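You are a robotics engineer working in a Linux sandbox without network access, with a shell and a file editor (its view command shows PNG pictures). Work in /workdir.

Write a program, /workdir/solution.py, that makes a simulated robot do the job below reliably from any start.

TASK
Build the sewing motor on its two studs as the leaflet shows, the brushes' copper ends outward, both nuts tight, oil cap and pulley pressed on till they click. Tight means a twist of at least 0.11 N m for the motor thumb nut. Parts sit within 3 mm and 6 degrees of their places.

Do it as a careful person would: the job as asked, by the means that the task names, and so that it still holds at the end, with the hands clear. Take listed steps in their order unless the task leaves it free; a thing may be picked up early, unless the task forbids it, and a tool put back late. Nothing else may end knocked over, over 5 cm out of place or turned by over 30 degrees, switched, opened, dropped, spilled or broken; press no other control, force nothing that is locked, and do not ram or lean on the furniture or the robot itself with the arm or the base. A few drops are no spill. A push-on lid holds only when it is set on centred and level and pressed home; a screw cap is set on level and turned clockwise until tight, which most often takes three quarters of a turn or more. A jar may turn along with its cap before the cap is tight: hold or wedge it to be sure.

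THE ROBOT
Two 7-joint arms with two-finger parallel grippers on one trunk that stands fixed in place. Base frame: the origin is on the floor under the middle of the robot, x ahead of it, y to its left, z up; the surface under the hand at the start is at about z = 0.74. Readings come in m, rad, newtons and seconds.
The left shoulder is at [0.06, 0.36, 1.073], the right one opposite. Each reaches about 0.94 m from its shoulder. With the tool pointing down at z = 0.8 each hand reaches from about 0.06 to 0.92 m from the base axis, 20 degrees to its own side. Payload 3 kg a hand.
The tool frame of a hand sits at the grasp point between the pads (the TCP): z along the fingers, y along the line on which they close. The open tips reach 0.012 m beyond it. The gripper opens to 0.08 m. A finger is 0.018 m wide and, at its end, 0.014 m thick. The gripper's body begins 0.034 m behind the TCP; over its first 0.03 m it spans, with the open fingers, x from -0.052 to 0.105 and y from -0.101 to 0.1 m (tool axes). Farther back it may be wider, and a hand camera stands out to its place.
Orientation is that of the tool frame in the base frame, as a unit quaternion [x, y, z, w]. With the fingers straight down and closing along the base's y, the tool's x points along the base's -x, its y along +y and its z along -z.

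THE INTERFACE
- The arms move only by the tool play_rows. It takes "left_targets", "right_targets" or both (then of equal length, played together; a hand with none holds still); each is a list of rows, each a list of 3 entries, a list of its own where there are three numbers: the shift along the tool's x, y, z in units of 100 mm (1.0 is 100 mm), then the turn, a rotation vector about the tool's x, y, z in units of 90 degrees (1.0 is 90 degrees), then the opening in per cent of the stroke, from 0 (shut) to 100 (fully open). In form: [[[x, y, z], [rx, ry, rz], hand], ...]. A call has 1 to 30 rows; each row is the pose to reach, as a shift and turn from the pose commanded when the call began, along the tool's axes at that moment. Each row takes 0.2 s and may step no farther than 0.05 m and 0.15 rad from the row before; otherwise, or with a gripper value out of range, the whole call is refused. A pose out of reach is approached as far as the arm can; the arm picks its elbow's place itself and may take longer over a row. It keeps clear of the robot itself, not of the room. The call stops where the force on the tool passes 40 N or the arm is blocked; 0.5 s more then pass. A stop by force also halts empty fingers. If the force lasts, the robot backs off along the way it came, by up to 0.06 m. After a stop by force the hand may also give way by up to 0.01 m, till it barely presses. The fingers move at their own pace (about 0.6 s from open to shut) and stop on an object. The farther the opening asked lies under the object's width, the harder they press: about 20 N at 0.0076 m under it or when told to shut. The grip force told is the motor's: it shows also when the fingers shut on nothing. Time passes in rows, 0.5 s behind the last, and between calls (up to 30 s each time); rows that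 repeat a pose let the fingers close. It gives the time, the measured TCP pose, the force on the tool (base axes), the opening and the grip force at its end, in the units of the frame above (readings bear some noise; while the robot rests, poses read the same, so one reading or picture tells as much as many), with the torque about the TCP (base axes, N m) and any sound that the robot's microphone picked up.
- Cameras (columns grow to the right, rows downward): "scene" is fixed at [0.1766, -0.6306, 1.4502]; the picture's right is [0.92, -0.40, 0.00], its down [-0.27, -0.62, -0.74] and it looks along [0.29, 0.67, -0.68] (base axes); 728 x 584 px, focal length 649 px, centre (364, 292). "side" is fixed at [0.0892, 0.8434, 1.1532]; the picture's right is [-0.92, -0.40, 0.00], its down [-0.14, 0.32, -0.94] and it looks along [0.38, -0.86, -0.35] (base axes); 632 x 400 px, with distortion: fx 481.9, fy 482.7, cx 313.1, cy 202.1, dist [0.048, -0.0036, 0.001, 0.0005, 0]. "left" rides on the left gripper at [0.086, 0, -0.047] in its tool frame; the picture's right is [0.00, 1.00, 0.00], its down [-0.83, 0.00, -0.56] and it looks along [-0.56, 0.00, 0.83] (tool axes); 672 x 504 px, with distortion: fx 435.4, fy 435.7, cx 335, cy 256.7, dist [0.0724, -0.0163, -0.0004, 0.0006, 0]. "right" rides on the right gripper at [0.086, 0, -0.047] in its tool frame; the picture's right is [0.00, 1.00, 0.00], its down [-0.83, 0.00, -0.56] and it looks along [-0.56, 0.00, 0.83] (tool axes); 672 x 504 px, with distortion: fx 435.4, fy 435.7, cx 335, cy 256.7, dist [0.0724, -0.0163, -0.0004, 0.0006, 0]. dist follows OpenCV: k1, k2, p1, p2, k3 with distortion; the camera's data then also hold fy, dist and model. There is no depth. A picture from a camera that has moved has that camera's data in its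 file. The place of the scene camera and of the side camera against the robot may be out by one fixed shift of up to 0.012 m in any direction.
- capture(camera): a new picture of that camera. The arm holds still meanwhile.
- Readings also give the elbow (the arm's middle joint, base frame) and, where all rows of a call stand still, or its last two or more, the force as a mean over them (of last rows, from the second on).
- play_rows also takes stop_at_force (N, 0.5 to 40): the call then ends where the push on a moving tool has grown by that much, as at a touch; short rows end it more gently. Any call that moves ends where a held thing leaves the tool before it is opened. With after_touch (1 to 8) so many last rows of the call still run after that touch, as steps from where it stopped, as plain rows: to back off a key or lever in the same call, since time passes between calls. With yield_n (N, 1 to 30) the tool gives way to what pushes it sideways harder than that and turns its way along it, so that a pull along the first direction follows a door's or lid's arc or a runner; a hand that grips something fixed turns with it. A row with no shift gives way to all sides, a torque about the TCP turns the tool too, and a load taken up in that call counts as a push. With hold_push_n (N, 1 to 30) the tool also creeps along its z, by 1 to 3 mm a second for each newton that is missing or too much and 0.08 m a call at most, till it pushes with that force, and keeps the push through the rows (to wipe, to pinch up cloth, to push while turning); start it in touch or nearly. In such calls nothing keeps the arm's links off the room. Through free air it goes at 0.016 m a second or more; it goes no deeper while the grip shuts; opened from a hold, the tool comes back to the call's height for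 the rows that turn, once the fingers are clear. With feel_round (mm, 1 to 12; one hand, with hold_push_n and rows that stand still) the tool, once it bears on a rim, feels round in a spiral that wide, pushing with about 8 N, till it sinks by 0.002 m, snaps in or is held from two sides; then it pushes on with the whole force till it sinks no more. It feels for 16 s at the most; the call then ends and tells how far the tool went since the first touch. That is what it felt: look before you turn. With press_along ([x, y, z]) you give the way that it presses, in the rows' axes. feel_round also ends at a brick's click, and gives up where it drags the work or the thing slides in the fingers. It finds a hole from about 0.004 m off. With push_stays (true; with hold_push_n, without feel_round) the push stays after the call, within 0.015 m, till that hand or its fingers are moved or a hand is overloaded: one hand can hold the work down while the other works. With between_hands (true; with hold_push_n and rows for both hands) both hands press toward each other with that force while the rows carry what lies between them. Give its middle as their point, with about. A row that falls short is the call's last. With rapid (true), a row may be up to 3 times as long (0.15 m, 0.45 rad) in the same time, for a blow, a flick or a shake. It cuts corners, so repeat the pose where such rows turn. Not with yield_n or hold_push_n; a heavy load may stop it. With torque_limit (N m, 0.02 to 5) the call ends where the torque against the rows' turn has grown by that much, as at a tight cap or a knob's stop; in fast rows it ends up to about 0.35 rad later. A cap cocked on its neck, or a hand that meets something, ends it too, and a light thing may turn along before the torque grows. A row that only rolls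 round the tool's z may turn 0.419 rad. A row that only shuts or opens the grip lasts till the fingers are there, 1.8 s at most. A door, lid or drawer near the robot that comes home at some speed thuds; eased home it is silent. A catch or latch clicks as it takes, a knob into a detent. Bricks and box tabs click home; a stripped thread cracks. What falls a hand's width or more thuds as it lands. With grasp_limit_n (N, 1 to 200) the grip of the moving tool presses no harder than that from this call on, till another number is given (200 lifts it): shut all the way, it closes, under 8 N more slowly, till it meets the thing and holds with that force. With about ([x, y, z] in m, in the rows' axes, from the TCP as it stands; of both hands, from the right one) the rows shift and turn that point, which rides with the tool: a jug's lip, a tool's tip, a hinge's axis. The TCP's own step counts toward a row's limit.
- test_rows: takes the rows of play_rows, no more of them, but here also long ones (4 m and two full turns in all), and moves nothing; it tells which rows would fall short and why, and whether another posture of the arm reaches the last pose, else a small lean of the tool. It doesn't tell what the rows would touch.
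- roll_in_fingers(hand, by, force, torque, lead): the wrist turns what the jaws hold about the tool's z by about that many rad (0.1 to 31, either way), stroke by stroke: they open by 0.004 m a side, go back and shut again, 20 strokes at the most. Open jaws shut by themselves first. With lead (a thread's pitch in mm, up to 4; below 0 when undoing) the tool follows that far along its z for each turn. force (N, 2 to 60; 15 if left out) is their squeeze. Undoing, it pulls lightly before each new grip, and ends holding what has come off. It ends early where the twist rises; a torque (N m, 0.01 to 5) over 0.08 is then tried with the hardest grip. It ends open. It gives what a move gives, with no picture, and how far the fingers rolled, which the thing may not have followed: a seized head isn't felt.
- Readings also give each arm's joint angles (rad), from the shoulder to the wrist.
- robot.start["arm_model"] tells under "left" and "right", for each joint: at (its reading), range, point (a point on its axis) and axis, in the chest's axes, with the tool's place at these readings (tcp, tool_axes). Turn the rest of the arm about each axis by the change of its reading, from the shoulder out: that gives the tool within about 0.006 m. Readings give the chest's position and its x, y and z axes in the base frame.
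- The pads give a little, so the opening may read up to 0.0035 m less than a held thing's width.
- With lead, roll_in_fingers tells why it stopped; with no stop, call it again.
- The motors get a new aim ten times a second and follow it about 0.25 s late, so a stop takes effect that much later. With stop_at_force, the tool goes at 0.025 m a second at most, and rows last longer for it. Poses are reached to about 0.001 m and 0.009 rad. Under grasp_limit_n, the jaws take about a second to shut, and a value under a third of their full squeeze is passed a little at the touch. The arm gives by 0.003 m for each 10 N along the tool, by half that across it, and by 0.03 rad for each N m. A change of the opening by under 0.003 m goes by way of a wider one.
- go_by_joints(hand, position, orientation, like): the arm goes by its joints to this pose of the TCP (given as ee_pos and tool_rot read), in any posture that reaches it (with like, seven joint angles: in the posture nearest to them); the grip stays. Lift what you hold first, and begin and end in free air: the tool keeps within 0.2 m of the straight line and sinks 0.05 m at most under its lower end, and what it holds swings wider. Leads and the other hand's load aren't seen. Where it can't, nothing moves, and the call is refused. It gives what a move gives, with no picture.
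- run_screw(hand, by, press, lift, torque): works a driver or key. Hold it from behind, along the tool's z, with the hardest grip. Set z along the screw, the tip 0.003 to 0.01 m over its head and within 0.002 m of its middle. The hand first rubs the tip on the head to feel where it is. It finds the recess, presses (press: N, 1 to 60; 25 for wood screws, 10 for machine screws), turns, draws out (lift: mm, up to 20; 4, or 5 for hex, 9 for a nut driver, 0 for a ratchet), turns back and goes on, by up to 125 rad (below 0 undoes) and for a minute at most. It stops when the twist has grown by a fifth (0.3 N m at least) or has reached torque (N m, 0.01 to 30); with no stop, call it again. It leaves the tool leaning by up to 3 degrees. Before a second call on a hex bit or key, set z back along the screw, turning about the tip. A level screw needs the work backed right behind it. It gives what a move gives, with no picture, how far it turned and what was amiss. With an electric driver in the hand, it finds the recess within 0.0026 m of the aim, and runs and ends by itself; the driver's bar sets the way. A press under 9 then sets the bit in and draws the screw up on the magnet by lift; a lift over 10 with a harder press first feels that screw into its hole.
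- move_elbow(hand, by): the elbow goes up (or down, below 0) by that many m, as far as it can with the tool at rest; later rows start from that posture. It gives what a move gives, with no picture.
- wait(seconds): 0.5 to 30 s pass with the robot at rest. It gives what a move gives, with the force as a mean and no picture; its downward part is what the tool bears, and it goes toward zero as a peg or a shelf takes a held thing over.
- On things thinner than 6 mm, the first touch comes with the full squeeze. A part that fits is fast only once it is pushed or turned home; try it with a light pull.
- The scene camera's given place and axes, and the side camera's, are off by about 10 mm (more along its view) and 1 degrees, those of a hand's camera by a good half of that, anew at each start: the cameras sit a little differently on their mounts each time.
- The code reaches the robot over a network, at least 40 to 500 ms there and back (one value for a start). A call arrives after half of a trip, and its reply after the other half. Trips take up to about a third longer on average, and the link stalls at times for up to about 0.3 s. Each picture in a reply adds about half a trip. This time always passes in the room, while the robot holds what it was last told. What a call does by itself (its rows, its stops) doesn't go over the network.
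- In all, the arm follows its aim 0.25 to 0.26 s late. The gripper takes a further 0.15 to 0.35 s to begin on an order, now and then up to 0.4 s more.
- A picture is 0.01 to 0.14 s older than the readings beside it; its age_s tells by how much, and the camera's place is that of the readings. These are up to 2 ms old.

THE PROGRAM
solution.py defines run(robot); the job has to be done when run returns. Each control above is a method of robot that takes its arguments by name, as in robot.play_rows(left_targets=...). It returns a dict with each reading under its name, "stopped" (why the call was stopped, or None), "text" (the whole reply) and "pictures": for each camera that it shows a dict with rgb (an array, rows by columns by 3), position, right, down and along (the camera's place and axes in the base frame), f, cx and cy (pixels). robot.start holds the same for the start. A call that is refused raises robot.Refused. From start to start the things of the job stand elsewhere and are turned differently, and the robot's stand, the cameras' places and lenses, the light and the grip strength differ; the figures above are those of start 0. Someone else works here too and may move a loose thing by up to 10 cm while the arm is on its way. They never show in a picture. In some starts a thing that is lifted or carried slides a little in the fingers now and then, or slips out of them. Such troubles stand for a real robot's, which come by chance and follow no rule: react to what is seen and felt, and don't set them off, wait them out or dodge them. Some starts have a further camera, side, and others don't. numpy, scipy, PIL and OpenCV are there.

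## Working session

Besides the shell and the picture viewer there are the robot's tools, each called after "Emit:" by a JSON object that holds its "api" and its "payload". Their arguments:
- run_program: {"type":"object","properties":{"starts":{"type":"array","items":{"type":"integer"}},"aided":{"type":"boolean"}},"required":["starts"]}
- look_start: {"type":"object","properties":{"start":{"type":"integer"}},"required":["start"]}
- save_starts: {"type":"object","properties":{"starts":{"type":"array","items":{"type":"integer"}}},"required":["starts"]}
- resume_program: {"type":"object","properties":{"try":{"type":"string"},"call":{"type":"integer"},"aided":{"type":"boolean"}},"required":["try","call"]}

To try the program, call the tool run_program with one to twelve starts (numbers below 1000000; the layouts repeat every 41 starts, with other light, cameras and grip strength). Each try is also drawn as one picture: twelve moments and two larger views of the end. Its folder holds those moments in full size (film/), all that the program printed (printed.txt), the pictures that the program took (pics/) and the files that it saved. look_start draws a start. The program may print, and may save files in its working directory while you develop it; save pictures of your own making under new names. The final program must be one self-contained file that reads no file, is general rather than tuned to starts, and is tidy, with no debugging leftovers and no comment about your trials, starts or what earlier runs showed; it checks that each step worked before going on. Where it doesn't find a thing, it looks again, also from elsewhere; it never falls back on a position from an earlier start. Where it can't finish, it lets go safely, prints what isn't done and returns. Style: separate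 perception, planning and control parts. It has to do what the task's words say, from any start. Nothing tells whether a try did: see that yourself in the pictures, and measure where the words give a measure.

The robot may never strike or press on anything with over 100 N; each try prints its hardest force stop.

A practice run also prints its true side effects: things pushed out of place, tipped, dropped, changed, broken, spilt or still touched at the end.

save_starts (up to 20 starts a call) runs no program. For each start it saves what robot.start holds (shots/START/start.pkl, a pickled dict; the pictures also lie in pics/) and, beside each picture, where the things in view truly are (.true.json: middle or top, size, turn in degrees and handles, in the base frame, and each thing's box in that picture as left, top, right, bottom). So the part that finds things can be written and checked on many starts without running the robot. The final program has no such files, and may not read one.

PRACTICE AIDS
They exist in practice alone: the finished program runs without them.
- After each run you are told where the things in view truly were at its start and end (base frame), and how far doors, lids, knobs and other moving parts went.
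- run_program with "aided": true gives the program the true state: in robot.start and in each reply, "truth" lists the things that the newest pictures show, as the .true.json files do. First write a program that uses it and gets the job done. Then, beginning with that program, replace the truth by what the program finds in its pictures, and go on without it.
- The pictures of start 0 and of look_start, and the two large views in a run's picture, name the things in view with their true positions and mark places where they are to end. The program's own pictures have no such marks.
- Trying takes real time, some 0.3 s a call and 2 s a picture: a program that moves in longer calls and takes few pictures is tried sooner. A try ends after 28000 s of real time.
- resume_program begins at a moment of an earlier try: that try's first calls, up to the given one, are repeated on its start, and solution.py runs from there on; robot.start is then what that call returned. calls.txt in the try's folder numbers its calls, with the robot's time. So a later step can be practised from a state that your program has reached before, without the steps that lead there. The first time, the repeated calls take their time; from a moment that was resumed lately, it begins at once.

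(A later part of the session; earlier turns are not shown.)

```bash
cd /workdir; cat src/m_bench.py src/n_job.py; cat dev/x2.py
```

```text
# ======================================================================================
# The job: looking round
# ======================================================================================

SWEEP = [(-0.09, 0.33), (0.1, 0.33), (0.1, 0.11), (-0.09, 0.11)]
ANY_HEADING = np.arange(4) * np.pi / 2


class Bench:
    """The two arms and what is known of the room; it takes the looks that keep this true."""

    def __init__(self, robot):
        self.arms = [Arm(robot, side) for side in ("left", "right")]
        self.room = Room()
        self.motor = None
        self.refuted = []

    def make_way_for(self, arm):
        for other in self.arms:
            if other is not arm and self.room.board is not None:
                other.park(self.room)

    def see(self, point, distance, headings=ANY_HEADING, slant=0.0, arm=None):
        """Views of point: one, by the given arm or the one that is placed best, or none if no arm gets there."""
        for _ in range(3):
            looks = [(look[0] + 1.5 * looker.parked, looker, look[1:]) for looker in ([arm] if arm else self.arms)
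                     if (look := plan_look(self.room, looker, point, distance, headings, slant))]
            if not looks:
                break
            _, looker, goal = min(looks, key=lambda look: look[0])
            try:
                self.make_way_for(looker)
                looker.travel(self.room, *goal, None if looker.load else FULL_OPENING)
                return [looker.look()]
            except Slipped:
                raise
            except Trouble as trouble:
                print(trouble)
        return []

    def sweep(self, arm, heading=0.0, slant=0.0):
        """Views that cover the arm's half of the board and the table round it."""
        return [view for x, y in SWEEP for view in
                self.see(apply(self.room.board, [x, y * arm.chain.side, 0]), 0.33, [heading, heading + np.pi], slant, arm)]

    def circle(self, base, arm):
        """Close views of the base from four sides."""
        return [view for k in range(4) for view in
                self.see(base.middle, 0.21, [yaw_of(base.pose) + (25 + 90 * k) * DEG], CAMERA_PITCH, arm)]

    def survey(self, heading=0.0):
        """Finds the board, the base and the parts, and how the hand cameras sit."""
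        room = self.room
        for arm in self.arms:
            arm.move(shifted(arm.aim, Z * (1.14 - arm.aim[2, 3])))
        high = [view for arm in self.arms for view in
                self.see(np.array([0.52, 0.2 * arm.chain.side, BOARD_Z]), 0.54, [np.pi + heading], 8 * DEG, arm)]
        room.board = find_board(high)
        balance_colours(high)
        base = find_base(room, high) or find_base(room, [view for arm in self.arms for view in self.sweep(arm, heading + np.pi / 2)])
        if base is None:
            raise Trouble("the motor's base isn't in sight")
        base = Part(BASE, upright([*base.pose[:2, 3], BOARD_Z], yaw_of(base.pose)))
        room.parts, wide, close = [base], [], []
        for arm in self.arms:
            wide += self.sweep(arm, heading)
            close += self.circle(base, arm)
        calibrate(high + wide + close, [base])
        if any(sum(edge_merit([view], base) > 0.3 for view in close if view.camera is arm.camera) < 2 for arm in self.arms):
            raise Trouble("the views of the base don't agree")
        room.board = find_board(wide)
        balance_colours(wide)
        room.parts += find_pegged(room, wide)
        room.stand = room.parts[-1]
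        room.leaflet = find_leaflet(high + wide, room.board)
        self.motor = Motor(base)
        room.parts += find_parts(room, wide, LOOSE, room.parts)

    def loose(self, kind=None):
        """The known parts that still have to be fitted."""
        return [part for part in self.room.parts if part.kind in PINCHES and part not in self.motor.parts and kind in (None, part.kind)]

    def refresh(self, views):
        """Forgets the loose parts that the views don't bear out, and finds those that are missing."""
        room = self.room
        for part in self.loose():
            near = seen_in(views, part.middle, part.shape.radius)
            if near and not part.on_peg and refit(near, part, 0.003, screens_for(room, part)).merit < LIKELY:
                room.parts.remove(part)
        wanted = [step.kind for step in STEPS[len(self.motor.parts) - 1:]]
        for part in self.loose():
            if part.kind in wanted:
                wanted.remove(part.kind)
        phantoms = [part for part in self.refuted if sum(overlap(part, other) for other in self.refuted) > 1]
        room.parts += find_parts(room, views, wanted, room.parts + phantoms)

    def look_near(self, place):
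        """Looks over the ground round a place where a part was last."""
        self.refresh(self.see(np.array([*place[:2], BOARD_Z]), 0.32))

    def look_everywhere(self, turn_number):
        """Looks over the whole bench, from other sides each time."""
        heading, slant = [(90, 0), (45, 22), (135, 22), (0, 0)][turn_number % 4]
        self.refresh([view for arm in sorted(self.arms, key=lambda arm: arm.parked) for view in self.sweep(arm, heading * DEG, slant * DEG)])

    def find_motor(self):
        """Finds the motor again after it has been moved."""
        views = self.see(self.motor.base.middle, 0.36, slant=10 * DEG)
        base = find_base(self.room, views, self.loose(), self.motor.parts[1:])
        if base is None:
            raise Trouble("the motor isn't in sight")
        self.motor.move_to(upright([*base.pose[:2, 3], BOARD_Z], yaw_of(turned_like(base, self.motor.base.pose))))


# ======================================================================================
# The job: taking, setting down and fitting parts
# ======================================================================================

GENTLY, FIRMLY, SNAPPING = 7, 11, 26
TIGHT = 0.16
NUT_OPENING = 0.024
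GIVE = 0.15 * MM
PECKS = [radius * MM * turn(Z * (radius + 2 * np.pi * (k * stride % count) / count))[:2, 0]
         for radius, count, stride in ((0.7, 5, 2), (1.3, 8, 3), (2.1, 11, 4)) for k in range(count)]


class Builder:
    """Works through the leaflet."""

    def __init__(self, bench):
        self.bench, self.room, self.motor = bench, bench.room, bench.motor

    def take(self, plan):
        """Picks a part up; False if a close look shows that it doesn't lie as was planned for."""
        arm, part, room = plan.arm, plan.part, self.room
        self.bench.make_way_for(arm)
        arm.travel(room, plan.pick.hover, plan.pick.posture, plan.pick.opening)
        found = resight(room, arm.look(), part)
        room.parts.remove(part)
        if found is None:
            self.bench.refuted.append(part)
            self.bench.look_near(part.middle)
            return False
        found.pose = turned_like(found, part.pose)
        room.parts.append(found)
        distance, angle = gap_between(squared(found) @ plan.hold.tool, plan.pick.pose)
        pick = found.kind is part.kind and distance < 0.005 and angle < 7 * DEG and next(picks(room, arm, found, [plan.hold]), None)
        if not pick:
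            return False
        self.close_on(arm, found, pick, plan.hold)
        return True

    def close_on(self, arm, part, pick, hold):
        """Comes down round a part, grips it and lifts it."""
        arm.move(pick.hover @ frame(Z * 0.01), opening=pick.opening)
        arm.way_out = pick.opening, pick.hover
        arm.move(pick.pose, pace=0.01, stop_at_force=GENTLY)
        arm.wait()
        miss = pick.pose[:3, 3] - arm.pose[:3, 3]
        if np.linalg.norm(miss) > 0.0025:
            arm.missed.append(pick.hover)
            raise Trouble("the fingers didn't get round the %s" % part.kind.name)
        arm.settle(miss, 0.7 * MM)
        arm.grip(0)
        if not (0.003 if hold.askew else hold.width - 0.0035) < arm.width < hold.width + 0.0025:
            arm.missed.append(pick.hover)
            raise Trouble("the grip on the %s is %.1f mm wide" % (part.kind.name, arm.width / MM))
        self.room.lift(part)
        arm.load = Load(part.kind, measure_gripped(arm.look(), part, hold.askew), arm.width)
        arm.way_out = pick.opening, shifted(arm.aim, Z * 0.04)
        arm.withdraw()

    def check_hold(self, arm, view):
        """Measures the load anew; how far it has slid and turned in the fingers."""
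        before = arm.load.in_hand
        arm.load.in_hand = measure_load(view, arm.load, self.motor.parts)
        return slide_between(arm.load.shape, before, arm.load.in_hand)

    def set_down(self, arm, hold=None, put=None, down=None):
        """Sets the load down as planned; without a plan, on a free spot and much as it hangs."""
        load, room = arm.load, self.room
        for attempt in range(3):
            if put is None:
                put, down = plan_unloading(room, arm, self.motor, hold)
            arm.travel(room, put.hover, put.posture)
            distance, angle = self.check_hold(arm, arm.look())
            if attempt == 2 or (distance < 0.002 and angle < 4 * DEG):
                break
            put = None
        goal = shifted(arm.aim, apply(down, load.shape.middle) - apply(arm.pose @ load.in_hand, load.shape.middle))
        in_stand = load.kind is ARMATURE and tilt_of(down) < 50 * DEG
        if in_stand:
            goal = shifted(arm.aim, down[:3, 3] - (arm.pose @ load.in_hand)[:3, 3])
        arm.way_out = put.opening, shifted(goal, Z * 0.04)
        arm.go(shifted(goal, Z * 0.02))
        if in_stand:
            if not self.push_home(arm, goal[2, 3], GENTLY, near=0.004):
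                raise Trouble("the armature didn't go into its stand")
        else:
            arm.move(shifted(goal, Z * -0.0015), pace=0.005, stop_at_force=3)
        arm.grip(put.opening)
        room.parts.append(Part(load.kind, settled(room, load.shape, down), on_peg=in_stand))
        arm.withdraw()

    @staticmethod
    def push_home(arm, height, force, deeper=0.0015, near=0.002):
        """Lowers the load till the tool is near height; True if it gets there. Where it is blocked, it pecks round about."""
        centre, least, pecks = arm.aim[:2, 3], np.inf, iter(PECKS)
        for _ in range(len(PECKS) + 12):
            arm.move(shifted(arm.aim, Z * (height - deeper - arm.aim[2, 3])), pace=0.005, stop_at_force=force)
            short = arm.pose[2, 3] - height
            if short < near:
                return True
            if short < least - 0.001:
                centre, least, pecks = arm.aim[:2, 3] + GIVE * arm.force[:2], short, iter(PECKS)
            offset = next(pecks, None)
            if offset is None:
                break
            above = shifted(arm.aim, Z * (arm.pose[2, 3] + 0.002 - arm.aim[2, 3]))
            arm.play([(above, arm.opening), (frame([*(centre + offset), above[2, 3]], above[:3, :3]), arm.opening)])
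        return False

    def sight_motor(self, arm, step):
        """Looks at the load and the motor together; the shift that brings the load over its way in."""
        view = arm.look()
        distance, angle = self.check_hold(arm, view)
        if distance > 0.002 or angle > 3 * DEG:
            raise Trouble("the %s has slid in the fingers" % step.name)
        if not measure_motor(view, self.motor, arm.load):
            raise MotorMoved("the motor isn't where it was")
        if step.kind is BRUSH:
            measure_plate(view, self.motor, arm.load)
        if step.over_shaft and (view.tool @ arm.load.in_hand)[2, 3] > step.entry + 0.015:
            measure_shaft(view, self.motor, arm.load)
        return (self.motor.way_in(step)[:3, 3] - (view.tool @ arm.load.in_hand)[:3, 3]) * [1, 1, 0]

    def line_up(self, arm, step):
        """Brings the load to just over its way in; gives the opening that will free it."""
        half, seat = plan_seating(self.room, arm, self.motor, step)
        arm.travel(self.room, seat.hover, seat.posture)
        miss = self.sight_motor(arm, step)
        if np.linalg.norm(miss) > 0.015:
            raise Trouble("the motor has shifted")
        heading = wrap(yaw_of(self.motor.way_in(step)) + half * np.pi - yaw_of(arm.aim))
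        over = nudged(arm.aim, np.r_[miss, Z * heading])
        arm.go(over)
        arm.way_out = seat.opening, over
        height = max(step.entry + 0.003 + arm.load.in_hand[2, 3], LOWEST_BETWEEN_STUDS)
        arm.go(shifted(over, Z * (height - over[2, 3])), stop_at_force=GENTLY)
        arm.settle(self.sight_motor(arm, step), step.play)
        if step.play < 0.4 * MM:
            arm.settle(self.sight_motor(arm, step) * 0.6, step.play)
        return seat.opening

    def fit(self, arm, step):
        """Puts the load on the motor, and makes sure that it sits in its place."""
        opening = self.line_up(arm, step)
        hang = arm.load.in_hand[2, 3]
        height = self.motor.seat(step)[2, 3] + hang
        arm.heard = ""
        if step.kind is NUT:
            self.screw_down(arm, step, height)
        elif step.kind in (CAP, PULLEY):
            self.push_home(arm, height + 0.003, FIRMLY, 0)
            arm.move(shifted(arm.aim, Z * (height - 0.007 - arm.aim[2, 3])), pace=0.002, stop_at_force=SNAPPING)
        elif arm.aim[2, 3] > LOWEST_BETWEEN_STUDS + 0.001:
            if step.over_shaft and self.push_home(arm, step.entry + hang - 0.006, FIRMLY, 0):
                arm.move(shifted(arm.aim, (self.motor.seat(step) - self.motor.way_in(step))[:3, 3]), stop_at_force=GENTLY)
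            if not self.push_home(arm, max(height, LOWEST_BETWEEN_STUDS + 0.0015), FIRMLY):
                raise Trouble("the %s didn't go in" % step.name)
        arm.grip(0.021 if step.kind is BRUSH else min(opening, arm.width + 0.009))
        clear = arm.way_out[1]
        arm.way_out = arm.opening, clear
        arm.move(shifted(arm.aim, Z * min(0.045, clear[2, 3] - arm.aim[2, 3])), pace=0.015)
        view = arm.look()
        measure_motor(view, self.motor)
        part = measure_seated(view, self.motor, step)
        self.motor.parts.append(part)
        self.room.parts.append(part)
        arm.withdraw()

    def screw_down(self, arm, step, height):
        """Runs the nut down stroke by stroke, till it resists with the twist that makes it tight."""
        middle = frame([*arm.aim[:2, 3], height], arm.aim[:3, :3])
        if not self.push_home(arm, height + 0.0045, 5):
            raise Trouble("the %s didn't go onto its stud" % step.name)
        middle[:2, 3] = (arm.pose @ arm.load.in_hand)[:2, 3] + (arm.aim - arm.pose)[:2, 3]

        def rolled(angle, sink=0.0):
            return middle @ upright(Z * sink, angle)

        for stroke in range(45):
            arm.load = None
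            back = line_between(arm.aim, rolled(-STROKE / 2), 5)
            arm.play([(arm.aim, NUT_OPENING)] + [(pose, NUT_OPENING) for pose in back] + [(back[-1], NUT_OPENING), (back[-1], 0)])
            if not 0.014 < arm.width < 0.02:
                raise Trouble("the fingers lost the %s" % step.name)
            if not arm.play([(pose, 0) for pose in line_between(arm.aim, rolled(STROKE / 2, 0.0008), 10)], torque_limit=TIGHT):
                break
        else:
            raise Trouble("the %s doesn't come tight" % step.name)
        arm.grip(NUT_OPENING)
        arm.move(middle)

    def recover(self, trouble):
        """Frees the hands after a trouble."""
        for arm in self.bench.arms:
            arm.withdraw()
        if isinstance(trouble, MotorMoved):
            self.bench.find_motor()
        for arm in self.bench.arms:
            if arm.load:
                self.set_down(arm)
        if isinstance(trouble, Slipped):
            self.bench.look_near(trouble.place)

    def attempt(self, step):
        """One transfer towards a step; True once its part is fitted."""
        for turn_number in range(4):
            if not self.bench.loose(step.kind):
                self.bench.look_everywhere(turn_number)
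        if not self.bench.loose(step.kind):
            raise Trouble("the %s isn't to be found" % step.kind.name)
        plan = plan_step(self.room, self.bench.arms, self.motor, step, self.bench.loose(step.kind))
        if not self.take(plan):
            return False
        if plan.put:
            self.set_down(plan.arm, plan.hold, plan.put, plan.down)
            return False
        self.fit(plan.arm, step)
        return True

    def complete(self, step):
        """Tries till a step is done; False if it can't be."""
        trouble = None
        for _ in range(16):
            try:
                if trouble:
                    self.recover(trouble)
                    trouble = None
                if self.attempt(step):
                    return True
            except Trouble as error:
                print("%s: %s" % (step.name, error))
                trouble = error
        return False


def finish(bench):
    """Fits the parts that are still missing, and takes the hands clear."""
    builder = Builder(bench)
    for step in STEPS[len(bench.motor.parts) - 1:]:
        if not builder.complete(step):
            break
    for arm in bench.arms:
        arm.park(bench.room)


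def run(robot):
    bench = Bench(robot)
    bench.survey()
    finish(bench)
def screw_down(self, arm, step, height):
    middle = frame([*arm.aim[:2, 3], height], arm.aim[:3, :3])
    if not self.push_home(arm, height + 0.0045, 5):
        raise Trouble("the %s didn't go onto its stud" % step.name)
    middle[:2, 3] = (arm.pose @ arm.load.in_hand)[:2, 3] + (arm.aim - arm.pose)[:2, 3]
    def rolled(angle, sink=0.0): return middle @ upright(Z * sink, angle)
    def regrip():
        arm.load = None
        back = line_between(arm.aim, rolled(-STROKE / 2), 5)
        arm.play([(arm.aim, NUT_OPENING)] + [(pose, NUT_OPENING) for pose in back] + [(back[-1], NUT_OPENING), (back[-1], 0)])
    def rep(t): print(t, 'roll %.1f' % (yaw_of(inverse(middle) @ arm.pose) / DEG), 'z%.1f w%.1f' % (mm(arm.pose[2, 3] - BOARD_Z), arm.width * 1e3), 'F', arm.force, 'T', arm.torque, 'grip', D.last[arm.side + '_grasp_force'])
    for stroke in range(45):
        regrip()
        ok = arm.play([(pose, 0) for pose in line_between(arm.aim, rolled(STROKE / 2, 0.0008), 10)], torque_limit=0.08)
        rep('stroke %d' % stroke)
        if not ok: break
    regrip(); arm.look()
    if step.name == 'first nut':
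        for k in range(24):
            arm.play([(arm.aim @ upright((0, 0, 0), 2 * DEG), 0)]); rep('step')
    regrip()
    for lim in (0.12, 0.15, 0.18, 0.22, 0.26, 0.3) if step.name == 'first nut' else (0.13, 0.13):
        regrip()
        ok = arm.play([(arm.aim @ upright((0, 0, 0), 2 * DEG * k), 0) for k in range(1, 21)], torque_limit=lim); rep('limit %.2f %s' % (lim, ok))
        print(D.last['stopped'])
    arm.grip(NUT_OPENING)
    arm.move(middle)
Builder.screw_down = screw_down
def experiment(bench):
    m = bench.motor
    m.base.pose = upright([0.4339, 0.0629, BOARD_Z], 60.2 * DEG)
    for p, st in zip(m.parts[1:], STEPS): p.pose = m.seat(st)
    finish(bench)
```

```bash
cd /workdir; df -h . | tail -1; free -m | head -2; ls runs/024_start0 runs/024_start0/pics | head -30; ls runs/024_start0/pics | wc -l; cat runs/024_start0/printed.txt | cut -c1-200 | head -230
```

```text
/dev/vda        252G  3.5G   78G   5% /
               total        used        free      shared  buff/cache   available
Mem:            3987         345        3602          13         262        3642
runs/024_start0:
calls.txt
film
film.png
looks
pics
printed.txt
solution.py
state

runs/024_start0/pics:
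085_right.json
085_right.png
090_right.json
090_right.png
097_right.json
097_right.png
103_right.json
103_right.png
108_right.json
108_right.png
115_right.json
115_right.png
119_right.json
119_right.png
126_right.json
126_right.png
133_right.json
133_right.png
139_right.json
204
[  66    0] == lower bush
[  66    0]   plan right bearing bush lean 0 head -45 c0.2 open+14  
[  70  127]   resight bearing bush at [ 492.8 -333.2    7. ] tilt 0 yaw -0 m0.72 truth-[ 0.2  0.2 -0. ] tilt0 moved [-0.4  0.1  0. ]
[  76  136]   gripped w14.8 in hand [ 0.5 -0.  21.2] vs [ 0.7  0.  21.2] m0.55
[  81  145]   load m0.59 w14.8 
[  81  145]   miss(tool) [-0.1 -0. ] z194.2 pose-aim [ 0.  -0.   0.3] base [434.   63.1] 60.30 m0.59 F [ 0.01  0.09 -0.24]
[  85  156]   load m0.47 w14.8 
[  85  156]   miss(tool) [-0.1 -0.6] z58.3 pose-aim [-0.1  0.7  0.2] base [434.1  63.3] 60.32 m0.44 F [ 0.01  0.07 -0.09]
[  89  163]   settled in 4: left [0.1 0.1]
[  91  164]   load m0.40 w14.8 
[  91  164]   miss(tool) [0.2 0.2] z58.8 pose-aim [-0.3 -0.2 -0.3] base [434.   63.3] 60.29 m0.44 F [-0.07  0.25 -0.3 ]
[  95  170]   seated bearing bush at [433.8  62.6  32.1] tilt 1 yaw 60 m0.46 truth-[ 0.2  0.4 -0.1] tilt0 off [-0.   0.1  0.1]
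[  96  174] == lower wick
[  96  174]   plan right oil wick lean -0 head -136 c0.8 open+14  
[ 101  181]   resight oil wick at [ 379.9 -145.8    9.4] tilt 0 yaw 5 m0.65 truth-[ 0.1 -0.2 -0.4] tilt0 moved [ 0.   0.4 -0. ]
[ 107  190]   gripped w26.4 in hand [-0.6 -0.1 14.8] vs [ 0.7 -0.3 14.8] m0.56
[ 112  198]   load m0.51 w26.4 
[ 112  198]   miss(tool) [ 0.7 -0. ] z186.9 pose-aim [0.4 0.2 0.4] base [433.9  63.1] 60.20 m0.55 F [ 0.07 -0.18 -0.14]
[ 116  208]   load m0.55 w26.4 
[ 116  208]   miss(tool) [0.2 0.5] z58.2 pose-aim [ 0.  -0.2  0.3] base [433.9  63.2] 60.25 m0.45 F [-0.05 -0.19 -0.18]
[ 120  214]   seated oil wick at [434.   63.3  35.7] tilt 1 yaw 61 m0.75 truth-[-0.  -0.3 -0.7] tilt0 off [-0.1  0.2  0.7]
[ 121  217] == brush plate
[ 121  217]   plan left brush plate lean -0 head 2 c1.5 open+14  
[ 127  228]   resight brush plate at [414.  423.1   8. ] tilt 0 yaw 2 m0.65 truth-[-0.  -0.1  0. ] tilt0 moved [0.4 0.3 0. ]
[ 133  237]   gripped w53.3 in hand [ 0.1 -0.1 13.1] vs [ 0.4  0.  13.1] m0.46
[ 138  247]   load m0.42 w53.5 
[ 138  247]   miss(tool) [ 0.5 -0.3] z186.1 pose-aim [-0.2  0.4  0.1] base [433.9  62.8] 60.42 m0.51 F [ 0.01  0.16 -0.22]
[ 142  252]   load m0.42 w53.5 
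[ 142  252]   miss(tool) [0.1 0.4] z162.1 pose-aim [-0.2  0.2 -0. ] base [434.2  62.8] 60.50 m0.48 F [-0.22 -0.17 -0.44]
[ 143  259]   pushed: short -1.5 F [-0.2 -0.4 -0.1] 
[ 147  264]   seated brush plate at [433.9  63.4  49.9] tilt 0 yaw 60 m0.60 truth-[ 0.1 -0.4  0.1] tilt0 off [-0.1  0.2 -0. ]
[ 148  267] == first brush
[ 148  267]   plan left carbon brush lean -0 head 24 c0.3 open+14  
[ 153  274]   resight carbon brush at [586.4 288.4   5.9] tilt 0 yaw 24 m0.69 truth-[0.6 0.6 0.1] tilt0 moved [ 0.3 -0.2  0. ]
[ 159  283]   gripped w15.1 in hand [ 0.3  0.4 18.1] vs [ 0.5  0.1 18.1] m0.50
[ 164  291]   load m0.61 w15.1 
[ 164  291]   miss(tool) [ 0.5 -0.6] z190.4 pose-aim [ 0.3 -0.   0.1] base [433.8  62.4] 60.18 m0.58 F [-0.12  0.18  0.18]
[ 168  301]   load m0.58 w15.1 
[ 168  301]   miss(tool) [-0.7 -0. ] z70.5 pose-aim [ 0.3  0.2 -0.7] base [434.1  62.5] 60.38 m0.48 F [ 0.01 -0.02 -0.1 ]
[ 176  313]   settled in 8: left [0.2 0.2]
[ 178  314]   load m0.57 w15.1 
[ 178  314]   miss(tool) [0.5 0.3] z70.4 pose-aim [-0.5  0.2 -0.6] base [434.1  62.7] 60.38 m0.40 F [ 0.2   0.18 -0.14]
[ 182  321]   settled in 4: left [ 0.1 -0. ]
[ 183  322]     . play_rows z66.6 F [0.3 0.  0.6] T [ 0.    0.02 -0.01] stopped in row 2 (left hand): FORCE;  lies on the row's line, as far along as th
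[ 184  323]   pushed: short -0.1 F [-0.3  0.2  2.5] 
[ 188  328]   seated carbon brush at [419.2  71.6  50.9] tilt 2 yaw 61 m0.68 truth-[-0.2  0.4  0.1] tilt0 off [-0.3  0.3  0.2]
[ 189  331] == second brush
[ 189  331]   plan left carbon brush lean 0 head 128 c0.3 open+14  
[ 194  338]   resight carbon brush at [573.7  54.    5.9] tilt 0 yaw -52 m0.55 truth-[0.3 0.  0.1] tilt0 moved [-0.1  0.   0. ]
[ 200  348]   gripped w14.8 in hand [ 0.8 -0.3 18.1] vs [ 1.2 -0.1 18.1] m0.54
[ 205  356]   load m0.62 w14.8 
[ 205  356]   miss(tool) [ 0.2 -1.2] z190.4 pose-aim [0.1 0.4 0.1] base [433.7  63. ] 60.29 m0.49 F [ 0.38  0.16 -0.03]
[ 209  365]   load m0.58 w14.8 
[ 209  365]   miss(tool) [-0.6  0.3] z70.8 pose-aim [ 0.3  0.1 -1. ] base [433.5  62.9] 60.32 m0.31 F [-0.1   0.26  0.03]
[ 212  370]   settled in 3: left [ 0.1 -0.2]
[ 214  372]   load m0.55 w14.8 
[ 214  372]   miss(tool) [0.2 0.3] z70.7 pose-aim [ 0.1  0.2 -0.9] base [434.   62.7] 60.54 m0.37 F [-0.06 -0.03 -0.25]
[ 215  374]   pushed: short 0.0 F [-0.4  0.3  2.1] 
[ 219  379]   seated carbon brush at [447.6  55.1  51.4] tilt 1 yaw -118 m0.57 truth-[-0.6 -0.1 -0.4] tilt0 off [-1.1  0.6  0.7]
[ 220  382] == field stack
[ 220  382]   plan right field stack lean -0 head 169 c0.7 open+14  
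[ 227  399]   resight field stack at [341.2 341.   23.8] tilt 0 yaw 170 m0.60 truth-[-0.2  0.   0.2] tilt0 moved [ 1.  -0.1  0. ]
[ 231  407]   settled in 1: left [-0.2 -0.2]
[ 234  410]   gripped w54.0 in hand [ 0.4 -0.  33.7] vs [ 0.5  0.1 33.7] m0.44
[ 239  419]   load m0.53 w54.0 
[ 239  419]   miss(tool) [ 0.2 -0.1] z207.2 pose-aim [-0.6 -0.2 -0.2] base [434.4  63.2] 60.05 m0.57 F [-0.03 -0.28 -3.81]
[ 243  425]   load m0.53 w54.0 
[ 243  425]   miss(tool) [-0.4 -0.1] z183.0 pose-aim [ 0.1 -0.  -0.3] base [434.3  62.9] 59.97 m0.57 F [-0.05 -0.05 -3.87]
[ 244  431]   pushed: short 0.1 F [ 0.9  1.4 -1. ] 
[ 248  436]   seated field stack at [433.7  62.9  81.7] tilt 0 yaw 60 m0.64 truth-[0.3 0.1 0.3] tilt0 off [-0.6  0.2 -0. ]
[ 249  439] == armature
[ 249  439]   plan right armature lean -20 head -89 c4.3 open+9  PUT lean 70 tilt 0 at [514.6 295.2]
[ 253  446]   resight armature at [467.5 314.5  16.9] tilt 90 yaw 91 m0.62 truth-[-0.5  0.5  0.1] tilt90 moved [ 0.7 -0.5  0. ]
[ 259  455]   gripped w33.6 in hand [-47.5   0.1  21.7] vs [-47.4   0.7  21.7] m0.40
[ 265  466]   load m0.75 w33.6 SLID [ 0.4 -0.1 -0.5] 0.1 deg
[ 267  470]     . play_rows z64.8 F [-0.5 -0.4 -2. ] T [-0.02  0.    0.01] stopped in row 4 (right hand): FORCE;  lies on the row's line, as far along as t
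[ 268  472]     . play_rows z54.9 F [-0.9 -0.5  0.2] T [-0.01 -0.05 -0.02] stopped in row 3 (right hand): FORCE;  lies on the row's line, as far along as t
[ 270  480]     . play_rows z54.8 F [ 1.  -1.3  2.4] T [-0.04  0.03  0.01] stopped in row 2 (right hand): it sank and bears again, or is held from two sides; the commanded pose is now t the right tool
[ 273  499]     . play_rows z54.5 F [0.4 2.4 5.8] T [ 0.08 -0.04 -0.01]  the right tool went since the first touch: [-0.0021, -0.0002, -0.0003]
[ 273  499]   pushed: short 1.2 F [ 0.15 -1.05  5.57] 
[ 275  503] == armature
[ 275  503]   plan right armature lean 0 head -75 c0.6 open+14  
[ 281  512]   resight armature at [514.1 295.4  63.1] tilt 0 yaw 0 m0.60 truth-[-0.1 -0.4 -0.1] tilt0 moved [-0.5  0.3  0.1]
[ 287  521]   gripped w6.1 in hand [  0.9  -0.1 111.2] vs [  0.9  -0.  111.2] m0.67
[ 291  528]   load m0.66 w6.1 
[ 291  528]   miss(tool) [-1.3  0.1] z283.9 pose-aim [ 0.  -0.   0.1] base [434.2  63.2] 60.01 m0.54 F [-0.2  -0.19 -2.27]
[ 295  536]   load m0.58 w6.1 
[ 295  536]   miss(tool) [-0.   0.5] z213.3 pose-aim [ 0.1 -0.8  0.9] base [434.3  63. ] 60.16 m0.57 F [-0.14 -0.03 -1.9 ]
[ 296  542]   pushed: short -0.5 F [ 0.7 -0.7  0.9] 
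[ 300  546]   seated armature at [433.8  62.9  89.7] tilt 1 yaw 60 m0.53 truth-[ 0.2  0.1 -1.7] tilt0 off [0.4 1.  1.7]
[ 301  550] == fan
[ 301  550]   plan right fan lean -0 head -135 c0.2 open+14  
[ 306  557]   resight fan at [460.2 -84.9  10.3] tilt 0 yaw 0 m0.52 truth-[-0.2 -0.1 -0.3] tilt0 moved [0.4 0.3 0. ]
[ 312  565]   gripped w38.4 in hand [ 0.1 -0.  12.5] vs [-0.5  0.3 12.5] m0.30
[ 317  572]   load m0.50 w38.4 SLID [-1.4  0.  -0.3] 0.6 deg
[ 317  572]   miss(tool) [ 0.9 -0. ] z185.5 pose-aim [-0.1 -0.1  0. ] base [434.4  62.9] 60.20 m0.53 F [-0.13  0.03 -0.37]
[ 321  579]   load m0.50 w38.4 
[ 321  579]   miss(tool) [0.1 0.1] z164.3 pose-aim [-0.2  0.  -0.1] base [434.2  63.1] 60.10 m0.49 F [-0.21 -0.07 -0.13]
[ 322  581]   pushed: short 0.2 F [-0.3  0.3  0.7] 
[ 324  585]   pushed: short 0.4 F [-0.1  0.1  4.2] 
[ 328  590]   seated fan at [434.3  63.2 108.9] tilt 2 yaw 60 m0.53 truth-[-0.3 -0.2  0.1] tilt0 off [ 0.3  0.2 -0.1]
[ 329  593] == thrust washer
[ 329  593]   plan right thrust washer lean -0 head -134 c0.2 open+14  
[ 334  600]   resight thrust washer at [ 459.7 -154.8   10.8] tilt 0 yaw 1 m0.54 truth-[ 0.3 -0.2  0.2] tilt0 moved [-0.1  0.3 -0. ]
[ 340  609]   gripped w14.9 in hand [-1.5 -0.1 12.9] vs [ 0.1 -0.2 12.9] m0.44
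[ 345  616]   load m0.43 w14.9 
[ 345  616]   miss(tool) [0.4 1. ] z185.4 pose-aim [ 1.  -0.6 -0.1] base [433.9  63.1] 60.44 m0.54 F [0.08 0.   0.01]
[ 349  623]   load m0.43 w14.9 
[ 349  623]   miss(tool) [ 1.3 -0.6] z165.5 pose-aim [-0.3 -0.5 -0.6] base [434.3  62.8] 60.06 m0.50 F [-0.07  0.01 -0.23]
[ 350  626]   settled in 1: left [-0.   0.1]
[ 351  628]   pushed: short 0.1 F [ 0.3 -0.1 -0.5] 
[ 353  631]   pushed: short 0.0 F [-0.1 -0.2  3.1] 
[ 357  636]   seated thrust washer at [433.9  63.2 115.4] tilt 0 yaw 60 m0.31 truth-[ 0.1 -0.2  0.6] tilt0 off [0.1 0.2 0. ]
[ 358  639] == upper shield
[ 358  639]   plan left upper shield lean 0 head -90 c1.0 open+14  
[ 363  652] upper shield: the left arm didn't get there (out of reach)
[ 363  652] == upper shield
[ 363  652]   plan left upper shield lean -0 head 90 c0.8 open+14  
[ 367  661]   resight upper shield at [ 308.7 -236.7    8.9] tilt 20 yaw 90 m0.63 truth-[ 0.3 -0.3  0.1] tilt20 moved [0.  0.3 0.3]
[ 373  671]   gripped w53.5 in hand [ 0.3 -0.  24.8] vs [ 0.2 -0.1 24.8] m0.55
[ 378  679]   load m0.59 w53.5 
[ 378  679]   miss(tool) [-1.1  0.2] z198.2 pose-aim [-0.1  0.1 -0.2] base [433.7  62.1] 60.36 m0.50 F [-0.11 -0.01 -0.91]
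[ 382  685]   load m0.55 w53.5 
[ 382  685]   miss(tool) [ 0.9 -0.2] z173.9 pose-aim [-0.9  0.6 -0.1] base [433.9  62. ] 60.36 m0.47 F [-0.08 -0.08 -0.63]
[ 383  688]   settled in 1: left [ 0.1 -0.1]
[ 384  690]     . play_rows z159.6 F [ 0.6  0.9 -0.4] T [-0.02  0.01 -0.01] stopped in row 5 (left hand): FORCE;  lies on the row's line, as far along as th
[ 385  691]     . play_rows z159.2 F [-0.3 -0.3 -1. ] T [-0.03 -0.01 -0.02] stopped in row 3 (left hand): FORCE;  lies on the row's line, as far along as th
[ 386  711]     . play_rows z124.7 F [ 9.  -9.2  5.2] T [ 0.05 -0.19  0.03]  the left tool went since the first touch: [-0.0016, 0.0018, -0.0001]
[ 387  712]   pushed: short -0.1 F [ 8.5 -9.7  7.1] 
[ 391  717]   seated upper shield at [433.8  63.6 112.7] tilt 1 yaw 60 m0.56 truth-[ 0.2  0.4 -0.7] tilt0 off [0.2 0.9 0.4]
[ 392  720] == upper bush
[ 392  720]   plan right bearing bush lean -0 head -121 c0.5 open+14  
[ 399  735]   resight bearing bush at [330.  176.1   7. ] tilt 0 yaw -0 m0.64 truth-[ 0.  -0.1 -0. ] tilt0 moved [-0.   0.4  0. ]
[ 405  745]   gripped w14.8 in hand [-1.1 -0.  19.7] vs [-0.5  0.  19.7] m0.56
[ 410  751]   load m0.61 w14.8 
[ 410  751]   miss(tool) [0.5 0. ] z192.9 pose-aim [-0.2  0.2  0.1] base [434.2  63.4] 60.37 m0.55 F [-0.03  0.01 -0.11]
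[ 414  757]   load m0.62 w14.8 
[ 414  757]   miss(tool) [ 0.1 -0. ] z171.7 pose-aim [-0.1 -0.1 -0. ] base [434.3  63.1] 60.16 m0.54 F [-0.1  -0.02 -0.19]
[ 415  760]   pushed: short -0.1 F [ 0.3 -0.4  0.3] 
[ 417  763]   pushed: short -0.7 F [-0.2  0.   2.4] 
[ 421  768]   seated bearing bush at [433.6  63.4 125. ] tilt 1 yaw 60 m0.64 truth-[ 0.4 -0.4 -0. ] tilt0 off [-0.2  0.2 -0.5]
[ 422  771] == upper wick
[ 422  771]   plan right oil wick lean 0 head -104 c0.2 open+14  
[ 426  776]   resight oil wick at [380.1 226.2   9.4] tilt 0 yaw -1 m0.66 truth-[-0.1 -0.2 -0.4] tilt0 moved [ 0.3  0.4 -0. ]
[ 432  786]   gripped w26.6 in hand [-0.7 -0.1 13.5] vs [ 0.4 -0.3 13.5] m0.47
[ 437  793]   load m0.47 w26.6 
[ 437  793]   miss(tool) [ 1.  -0.5] z186.3 pose-aim [-0.4  0.7 -0.1] base [434.   63.4] 60.34 m0.55 F [-0.2  -0.3   0.01]
[ 441  801]   load m0.53 w26.6 
[ 441  801]   miss(tool) [ 0.4 -0.6] z149.1 pose-aim [-0.8  1.1 -0.1] base [434.1  63.3] 60.12 m0.49 F [-0.06 -0.16  0.03]
[ 442  804]   settled in 1: left [0.  0.4]
[ 443  806]   pushed: short -0.5 F [0.7 0.4 2.8] 
[ 447  810]   seated oil wick at [434.3  63.1 128.5] tilt 1 yaw 60 m0.70 truth-[-0.3 -0.1 -0.5] tilt0 off [ 0.1 -0.2  0.1]
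[ 448  813] == oil cap
[ 448  813]   plan left oil cap lean -0 head 31 c0.5 open+14  
[ 456  830]   resight oil cap at [ 322.9 -142.2    5. ] tilt 0 yaw 1 m0.61 truth-[ 0.1  0.2 -0. ] tilt0 moved [-0.   0.1  0. ]
[ 460  838]   settled in 1: left [0.7 0.1]
[ 463  841]   gripped w33.2 in hand [-0.1 -0.1 14.4] vs [ 0.6  0.  14.4] m0.40
[ 468  849]   load m0.40 w33.2 
[ 468  849]   miss(tool) [ 0.3 -0.3] z187.7 pose-aim [-0.5  0.3 -0.2] base [433.6  62.3] 60.14 m0.45 F [ 0.22  0.05 -0.03]
[ 472  856]   load m0.34 w33.2 
[ 472  856]   miss(tool) [0.1 1.2] z166.2 pose-aim [-0.3 -0.7  0.2] base [434.   62.4] 60.31 m0.42 F [-0.05 -0.05 -0.05]
[ 473  860]   settled in 1: left [0.1 0.1]
[ 474  862]   pushed: short -0.3 F [ 0.3 -0.3 -0.5] 
[ 475  864]     . play_rows z138.9 F [-4.7  4.2 15.8] T [0.2  0.24 0.02]  heard: snap
[ 479  869]   seated oil cap at [433.8  63.6 130.7] tilt 2 yaw 60 m0.78 truth-[ 0.2  0.4 -0.7] tilt0 off [0.1 1.2 0.8]
[ 480  872] == first sleeve
[ 480  872]   plan left stud sleeve lean 0 head 29 c0.3 open+14  
[ 484  878]   resight stud sleeve at [ 379.6 -270.2    9. ] tilt 0 yaw -1 m0.66 truth-[0.4 0.2 0. ] tilt0 moved [-0.3 -0.1 -0. ]
[ 490  887]   gripped w11.0 in hand [-0.4  0.1 14.8] vs [-0.   0.  14.8] m0.56
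[ 495  896]   load m0.58 w11.0 
[ 495  896]   miss(tool) [ 0.8 -0.3] z188.0 pose-aim [-0.3  0.4  0. ] base [434.   62.4] 60.40 m0.51 F [-0.07 -0.1  -0.11]
[ 499  901]   load m0.54 w11.0 
[ 499  901]   miss(tool) [-0.6 -0.1] z163.8 pose-aim [0.5 0.1 0. ] base [433.8  62.7] 60.41 m0.51 F [ 0.18  0.04 -0.22]
[ 503  909]   settled in 4: left [0.4 0.2]
[ 504  911]     . play_rows z139.4 F [0.5 0.  0.3] T [-0.05 -0.03  0.02] stopped in row 6 (left hand): FORCE;  lies on the row's line, as far along as th
[ 504  911]   pushed: short -0.2 F [0.5 0.  0.3] 
[ 508  916]   seated stud sleeve at [446.9  85.9 129.9] tilt 5 yaw 60 m0.60 truth-[0.1 0.1 0.1] tilt0 off [-0.   0.3  0.5]
[ 509  919] == second sleeve
[ 509  919]   plan left stud sleeve lean -0 head 43 c0.3 open+14  
[ 513  924]   resight stud sleeve at [ 380.  -210.     8.9] tilt 0 yaw -3 m0.65 truth-[-0.   0.   0.1] tilt0 moved [ 0.2  0.3 -0. ]
[ 519  933]   gripped w11.4 in hand [-0.4  0.1 15.2] vs [ 0.2 -0.6 15.2] m0.54
[ 523  940]   load m0.57 w11.4 
[ 523  940]   miss(tool) [ 0.7 -0.5] z187.8 pose-aim [-0.3  0.   0.2] base [433.5  62.9] 60.03 m0.45 F [ 0.32 -0.03 -0.14]
[ 527  945]   load m0.55 w11.4 
[ 527  945]   miss(tool) [-0.5  0.2] z164.4 pose-aim [-0.1 -0.2 -0.2] base [433.4  62.8] 59.90 m0.38 F [-0.04  0.03 -0.22]
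[ 528  950]     . play_rows z140.0 F [0.5 0.1 0.2] T [-0.03  0.04  0.01] stopped in row 6 (left hand): FORCE;  lies on the row's line, as far along as th
[ 530  956]     . play_rows z140.3 F [ 1.2  1.2 -0.2] T [0.04 0.01 0.02] stopped in row 2 (left hand): it sank and bears again, or is held from two sides; the commanded pose is now th the left tool we
[ 533  965]     . play_rows z140.5 F [ 6.3 -2.3  0. ] T [-0.03 -0.04  0.02] stopped in row 2 (left hand): it sank and bears again, or is held from two sides; the commanded pose is now th the left tool
[ 534  966]   pushed: short 1.7 F [2.9 0.4 5.4] 
[ 538  972]   seated stud sleeve at [418.8  34.9 124.8] tilt 14 yaw 59 m0.21 truth-[1.2 5.1 5.2] tilt0 off [-0.1  0.  -1.1]
[ 539  974] == first nut
[ 539  974]   plan left thumb nut lean -0 head 45 c0.3 open+14  
[ 543  981]   resight thumb nut at [ 466.7 -235.2    7. ] tilt 0 yaw 0 m0.73  moved [-0.2  0.3  0. ]
[ 549  990]   gripped w17.1 in hand [ 0.   0.  17.7] vs [ 0.2 -0.  17.7] m0.68
[ 553  997]   load m0.71 w17.1 
[ 553  997] first nut: the motor isn't where it was
[ 559 1013]   load m0.66 w17.1 
[ 561 1017]     . play_rows z17.5 F [ 0.7 -0.5  0.1] T [ 0.    0.01 -0.01] stopped in row 5 (left hand): FORCE;  lies on the row's line, as far along as th
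[ 563 1020] == first nut
[ 563 1020]   plan left thumb nut lean 0 head -14 c0.5 open+14  
[ 568 1027]   resight thumb nut at [ 418.8 -343.9    7. ] tilt 0 yaw 0 m0.76  moved [-0.   0.2  0. ]
[ 574 1036]   gripped w17.0 in hand [-0.9  0.  17.4] vs [-0.1  0.3 17.4] m0.55
[ 579 1045]   load m0.67 w17.0 
[ 579 1045] first nut: the motor isn't where it was
[ 586 1061]   load m0.62 w17.0 
[ 588 1066]     . play_rows z16.8 F [-0.5  0.7  0.1] T [ 0.    0.02 -0.01] stopped in row 5 (left hand): FORCE;  lies on the row's line, as far along as th
[ 590 1069] == first nut
[ 590 1069]   plan left thumb nut lean 0 head 15 c0.3 open+14  
[ 595 1076]   resight thumb nut at [ 531.9 -109.     7. ] tilt 0 yaw 0 m0.70  moved [0.1 0.1 0. ]
[ 601 1085]   gripped w17.3 in hand [-0.6  0.1 17.3] vs [ 0.3 -0.5 17.3] m0.62
[ 605 1091]   load m0.64 w17.3 
[ 605 1091] first nut: the motor isn't where it was
[ 611 1107]   load m0.68 w17.3 
[ 613 1111]     . play_rows z17.2 F [ 0.3 -1.2 -0.3] T [-0.02 -0.03 -0.01] stopped in row 5 (left hand): FORCE;  lies on the row's line, as far along as th
[ 615 1114] == first nut
[ 615 1114]   plan left thumb nut lean -0 head 90 c0.1 open+14  
[ 620 1120]   resight thumb nut at [492.6 390.9   7. ] tilt 0 yaw 0 m0.78  moved [ 1. -0.  0.]
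[ 626 1129]   gripped w17.0 in hand [-0.1  0.1 17.6] vs [ 0.2 -0.2 17.6] m0.66
[ 631 1137]   load m0.68 w16.9 
[ 631 1137] first nut: the motor isn't where it was
[ 638 1152]   load m0.69 w16.9 
[ 640 1156]     . play_rows z17.5 F [-0.2 -0.2 -0.2] T [-0.02 -0.02 -0.03] stopped in row 5 (left hand): FORCE;  lies on the row's line, as far along as th
[ 642 1159] == first nut
[ 642 1159] first nut: no arm reaches the motor
[ 642 1159] == first nut
[ 642 1159] first nut: no arm reaches the motor
[ 642 1159] == first nut
[ 642 1159] first nut: no arm reaches the motor
[ 642 1159] == first nut
[ 642 1159] first nut: no arm reaches the motor
```

```bash
cd /workdir; cat dev/t12.py dev/r12.sh
```

```text
# planner test on found poses
exec(open('/workdir/dev/p0.py').read())
F=pickle.load(open('/workdir/dev/found.pkl','rb')); KN={k.name:k for k in LOOSE}
class R0:
    def __init__(s,k): s.start=pickle.load(open('/workdir/shots/0/start.pkl','rb'))
def scene(s):
    room=Room(); room.board=tboard(s); room.leaflet=F['leaflet',s]; motor=Motor(Part(BASE,CAL[s]['base']))
    room.parts=[motor.base]+[Part(k,room.board@frame(np.array(p)*MM),True) for k,p in PEGS]; room.stand=room.parts[-1]
    room.parts+=[Part(KN[n],T) for n,T,m,r in F[s]]
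    rb=R0(s); arms=[Arm(rb,h) for h in('left','right')]
    return room,motor,arms
def lean(T): return np.arctan2(T[2,0],-T[2,2])/DEG
if __name__=='__main__':
  for s in range(*map(int,sys.argv[1:])):
    room,motor,arms=scene(s); t=time.time(); out=[]
    for st in STEPS:
        c=[p for p in room.parts if p.kind is st.kind and p not in motor.parts]
        if not c: out.append('MISSING '+st.name); continue
        part=min(c,key=lambda p:tilt_of(p.pose))
        for n in range(5):
            try: pl=plan_step(room,arms,motor,st,[part])
            except Trouble as e: out.append('**%s: %s'%(st.name,e)); break
            pl.arm.joints=pl.pick.posture
            if pl.put is None:
                if pl.pick.cost>3.5 or pl.pick.opening-pl.hold.width<0.008: out.append('(%s c%.1f o%.0f)'%(st.name,pl.pick.cost,1e3*(pl.pick.opening-pl.hold.width)))
                break
            out.append('%s[%s %s t%.0f l%.0f>%.0f d%.0f c%.0f]'%(('' if pl.part is part else 'BLOCK')+'SKEW'*pl.hold.askew+'SHAFT'*bool(pl.part.kind is ARMATURE and pl.hold.width<0.02),pl.part.kind.name.split()[-1],pl.arm.side[0],tilt_of(pl.part.pose)/DEG,lean(pl.pick.pose),lean(pl.put.pose),tilt_of(pl.down)/DEG,pl.pick.cost))
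            pl.part.pose=settled(room,pl.part.shape,pl.down); pl.part.on_peg=pl.part.kind is ARMATURE and tilt_of(pl.down)<0.5
        part.pose=motor.seat(st); motor.parts.append(part)
    print(s,'%.0fs'%(time.time()-t),' '.join(out),flush=True)
export OMP_NUM_THREADS=1 OPENBLAS_NUM_THREADS=1; (python dev/t12.py 41 61 > /tmp/a12.txt 2>&1 &  python dev/t12.py 61 81 > /tmp/b12.txt 2>&1; wait); cat /tmp/a12.txt /tmp/b12.txt
```

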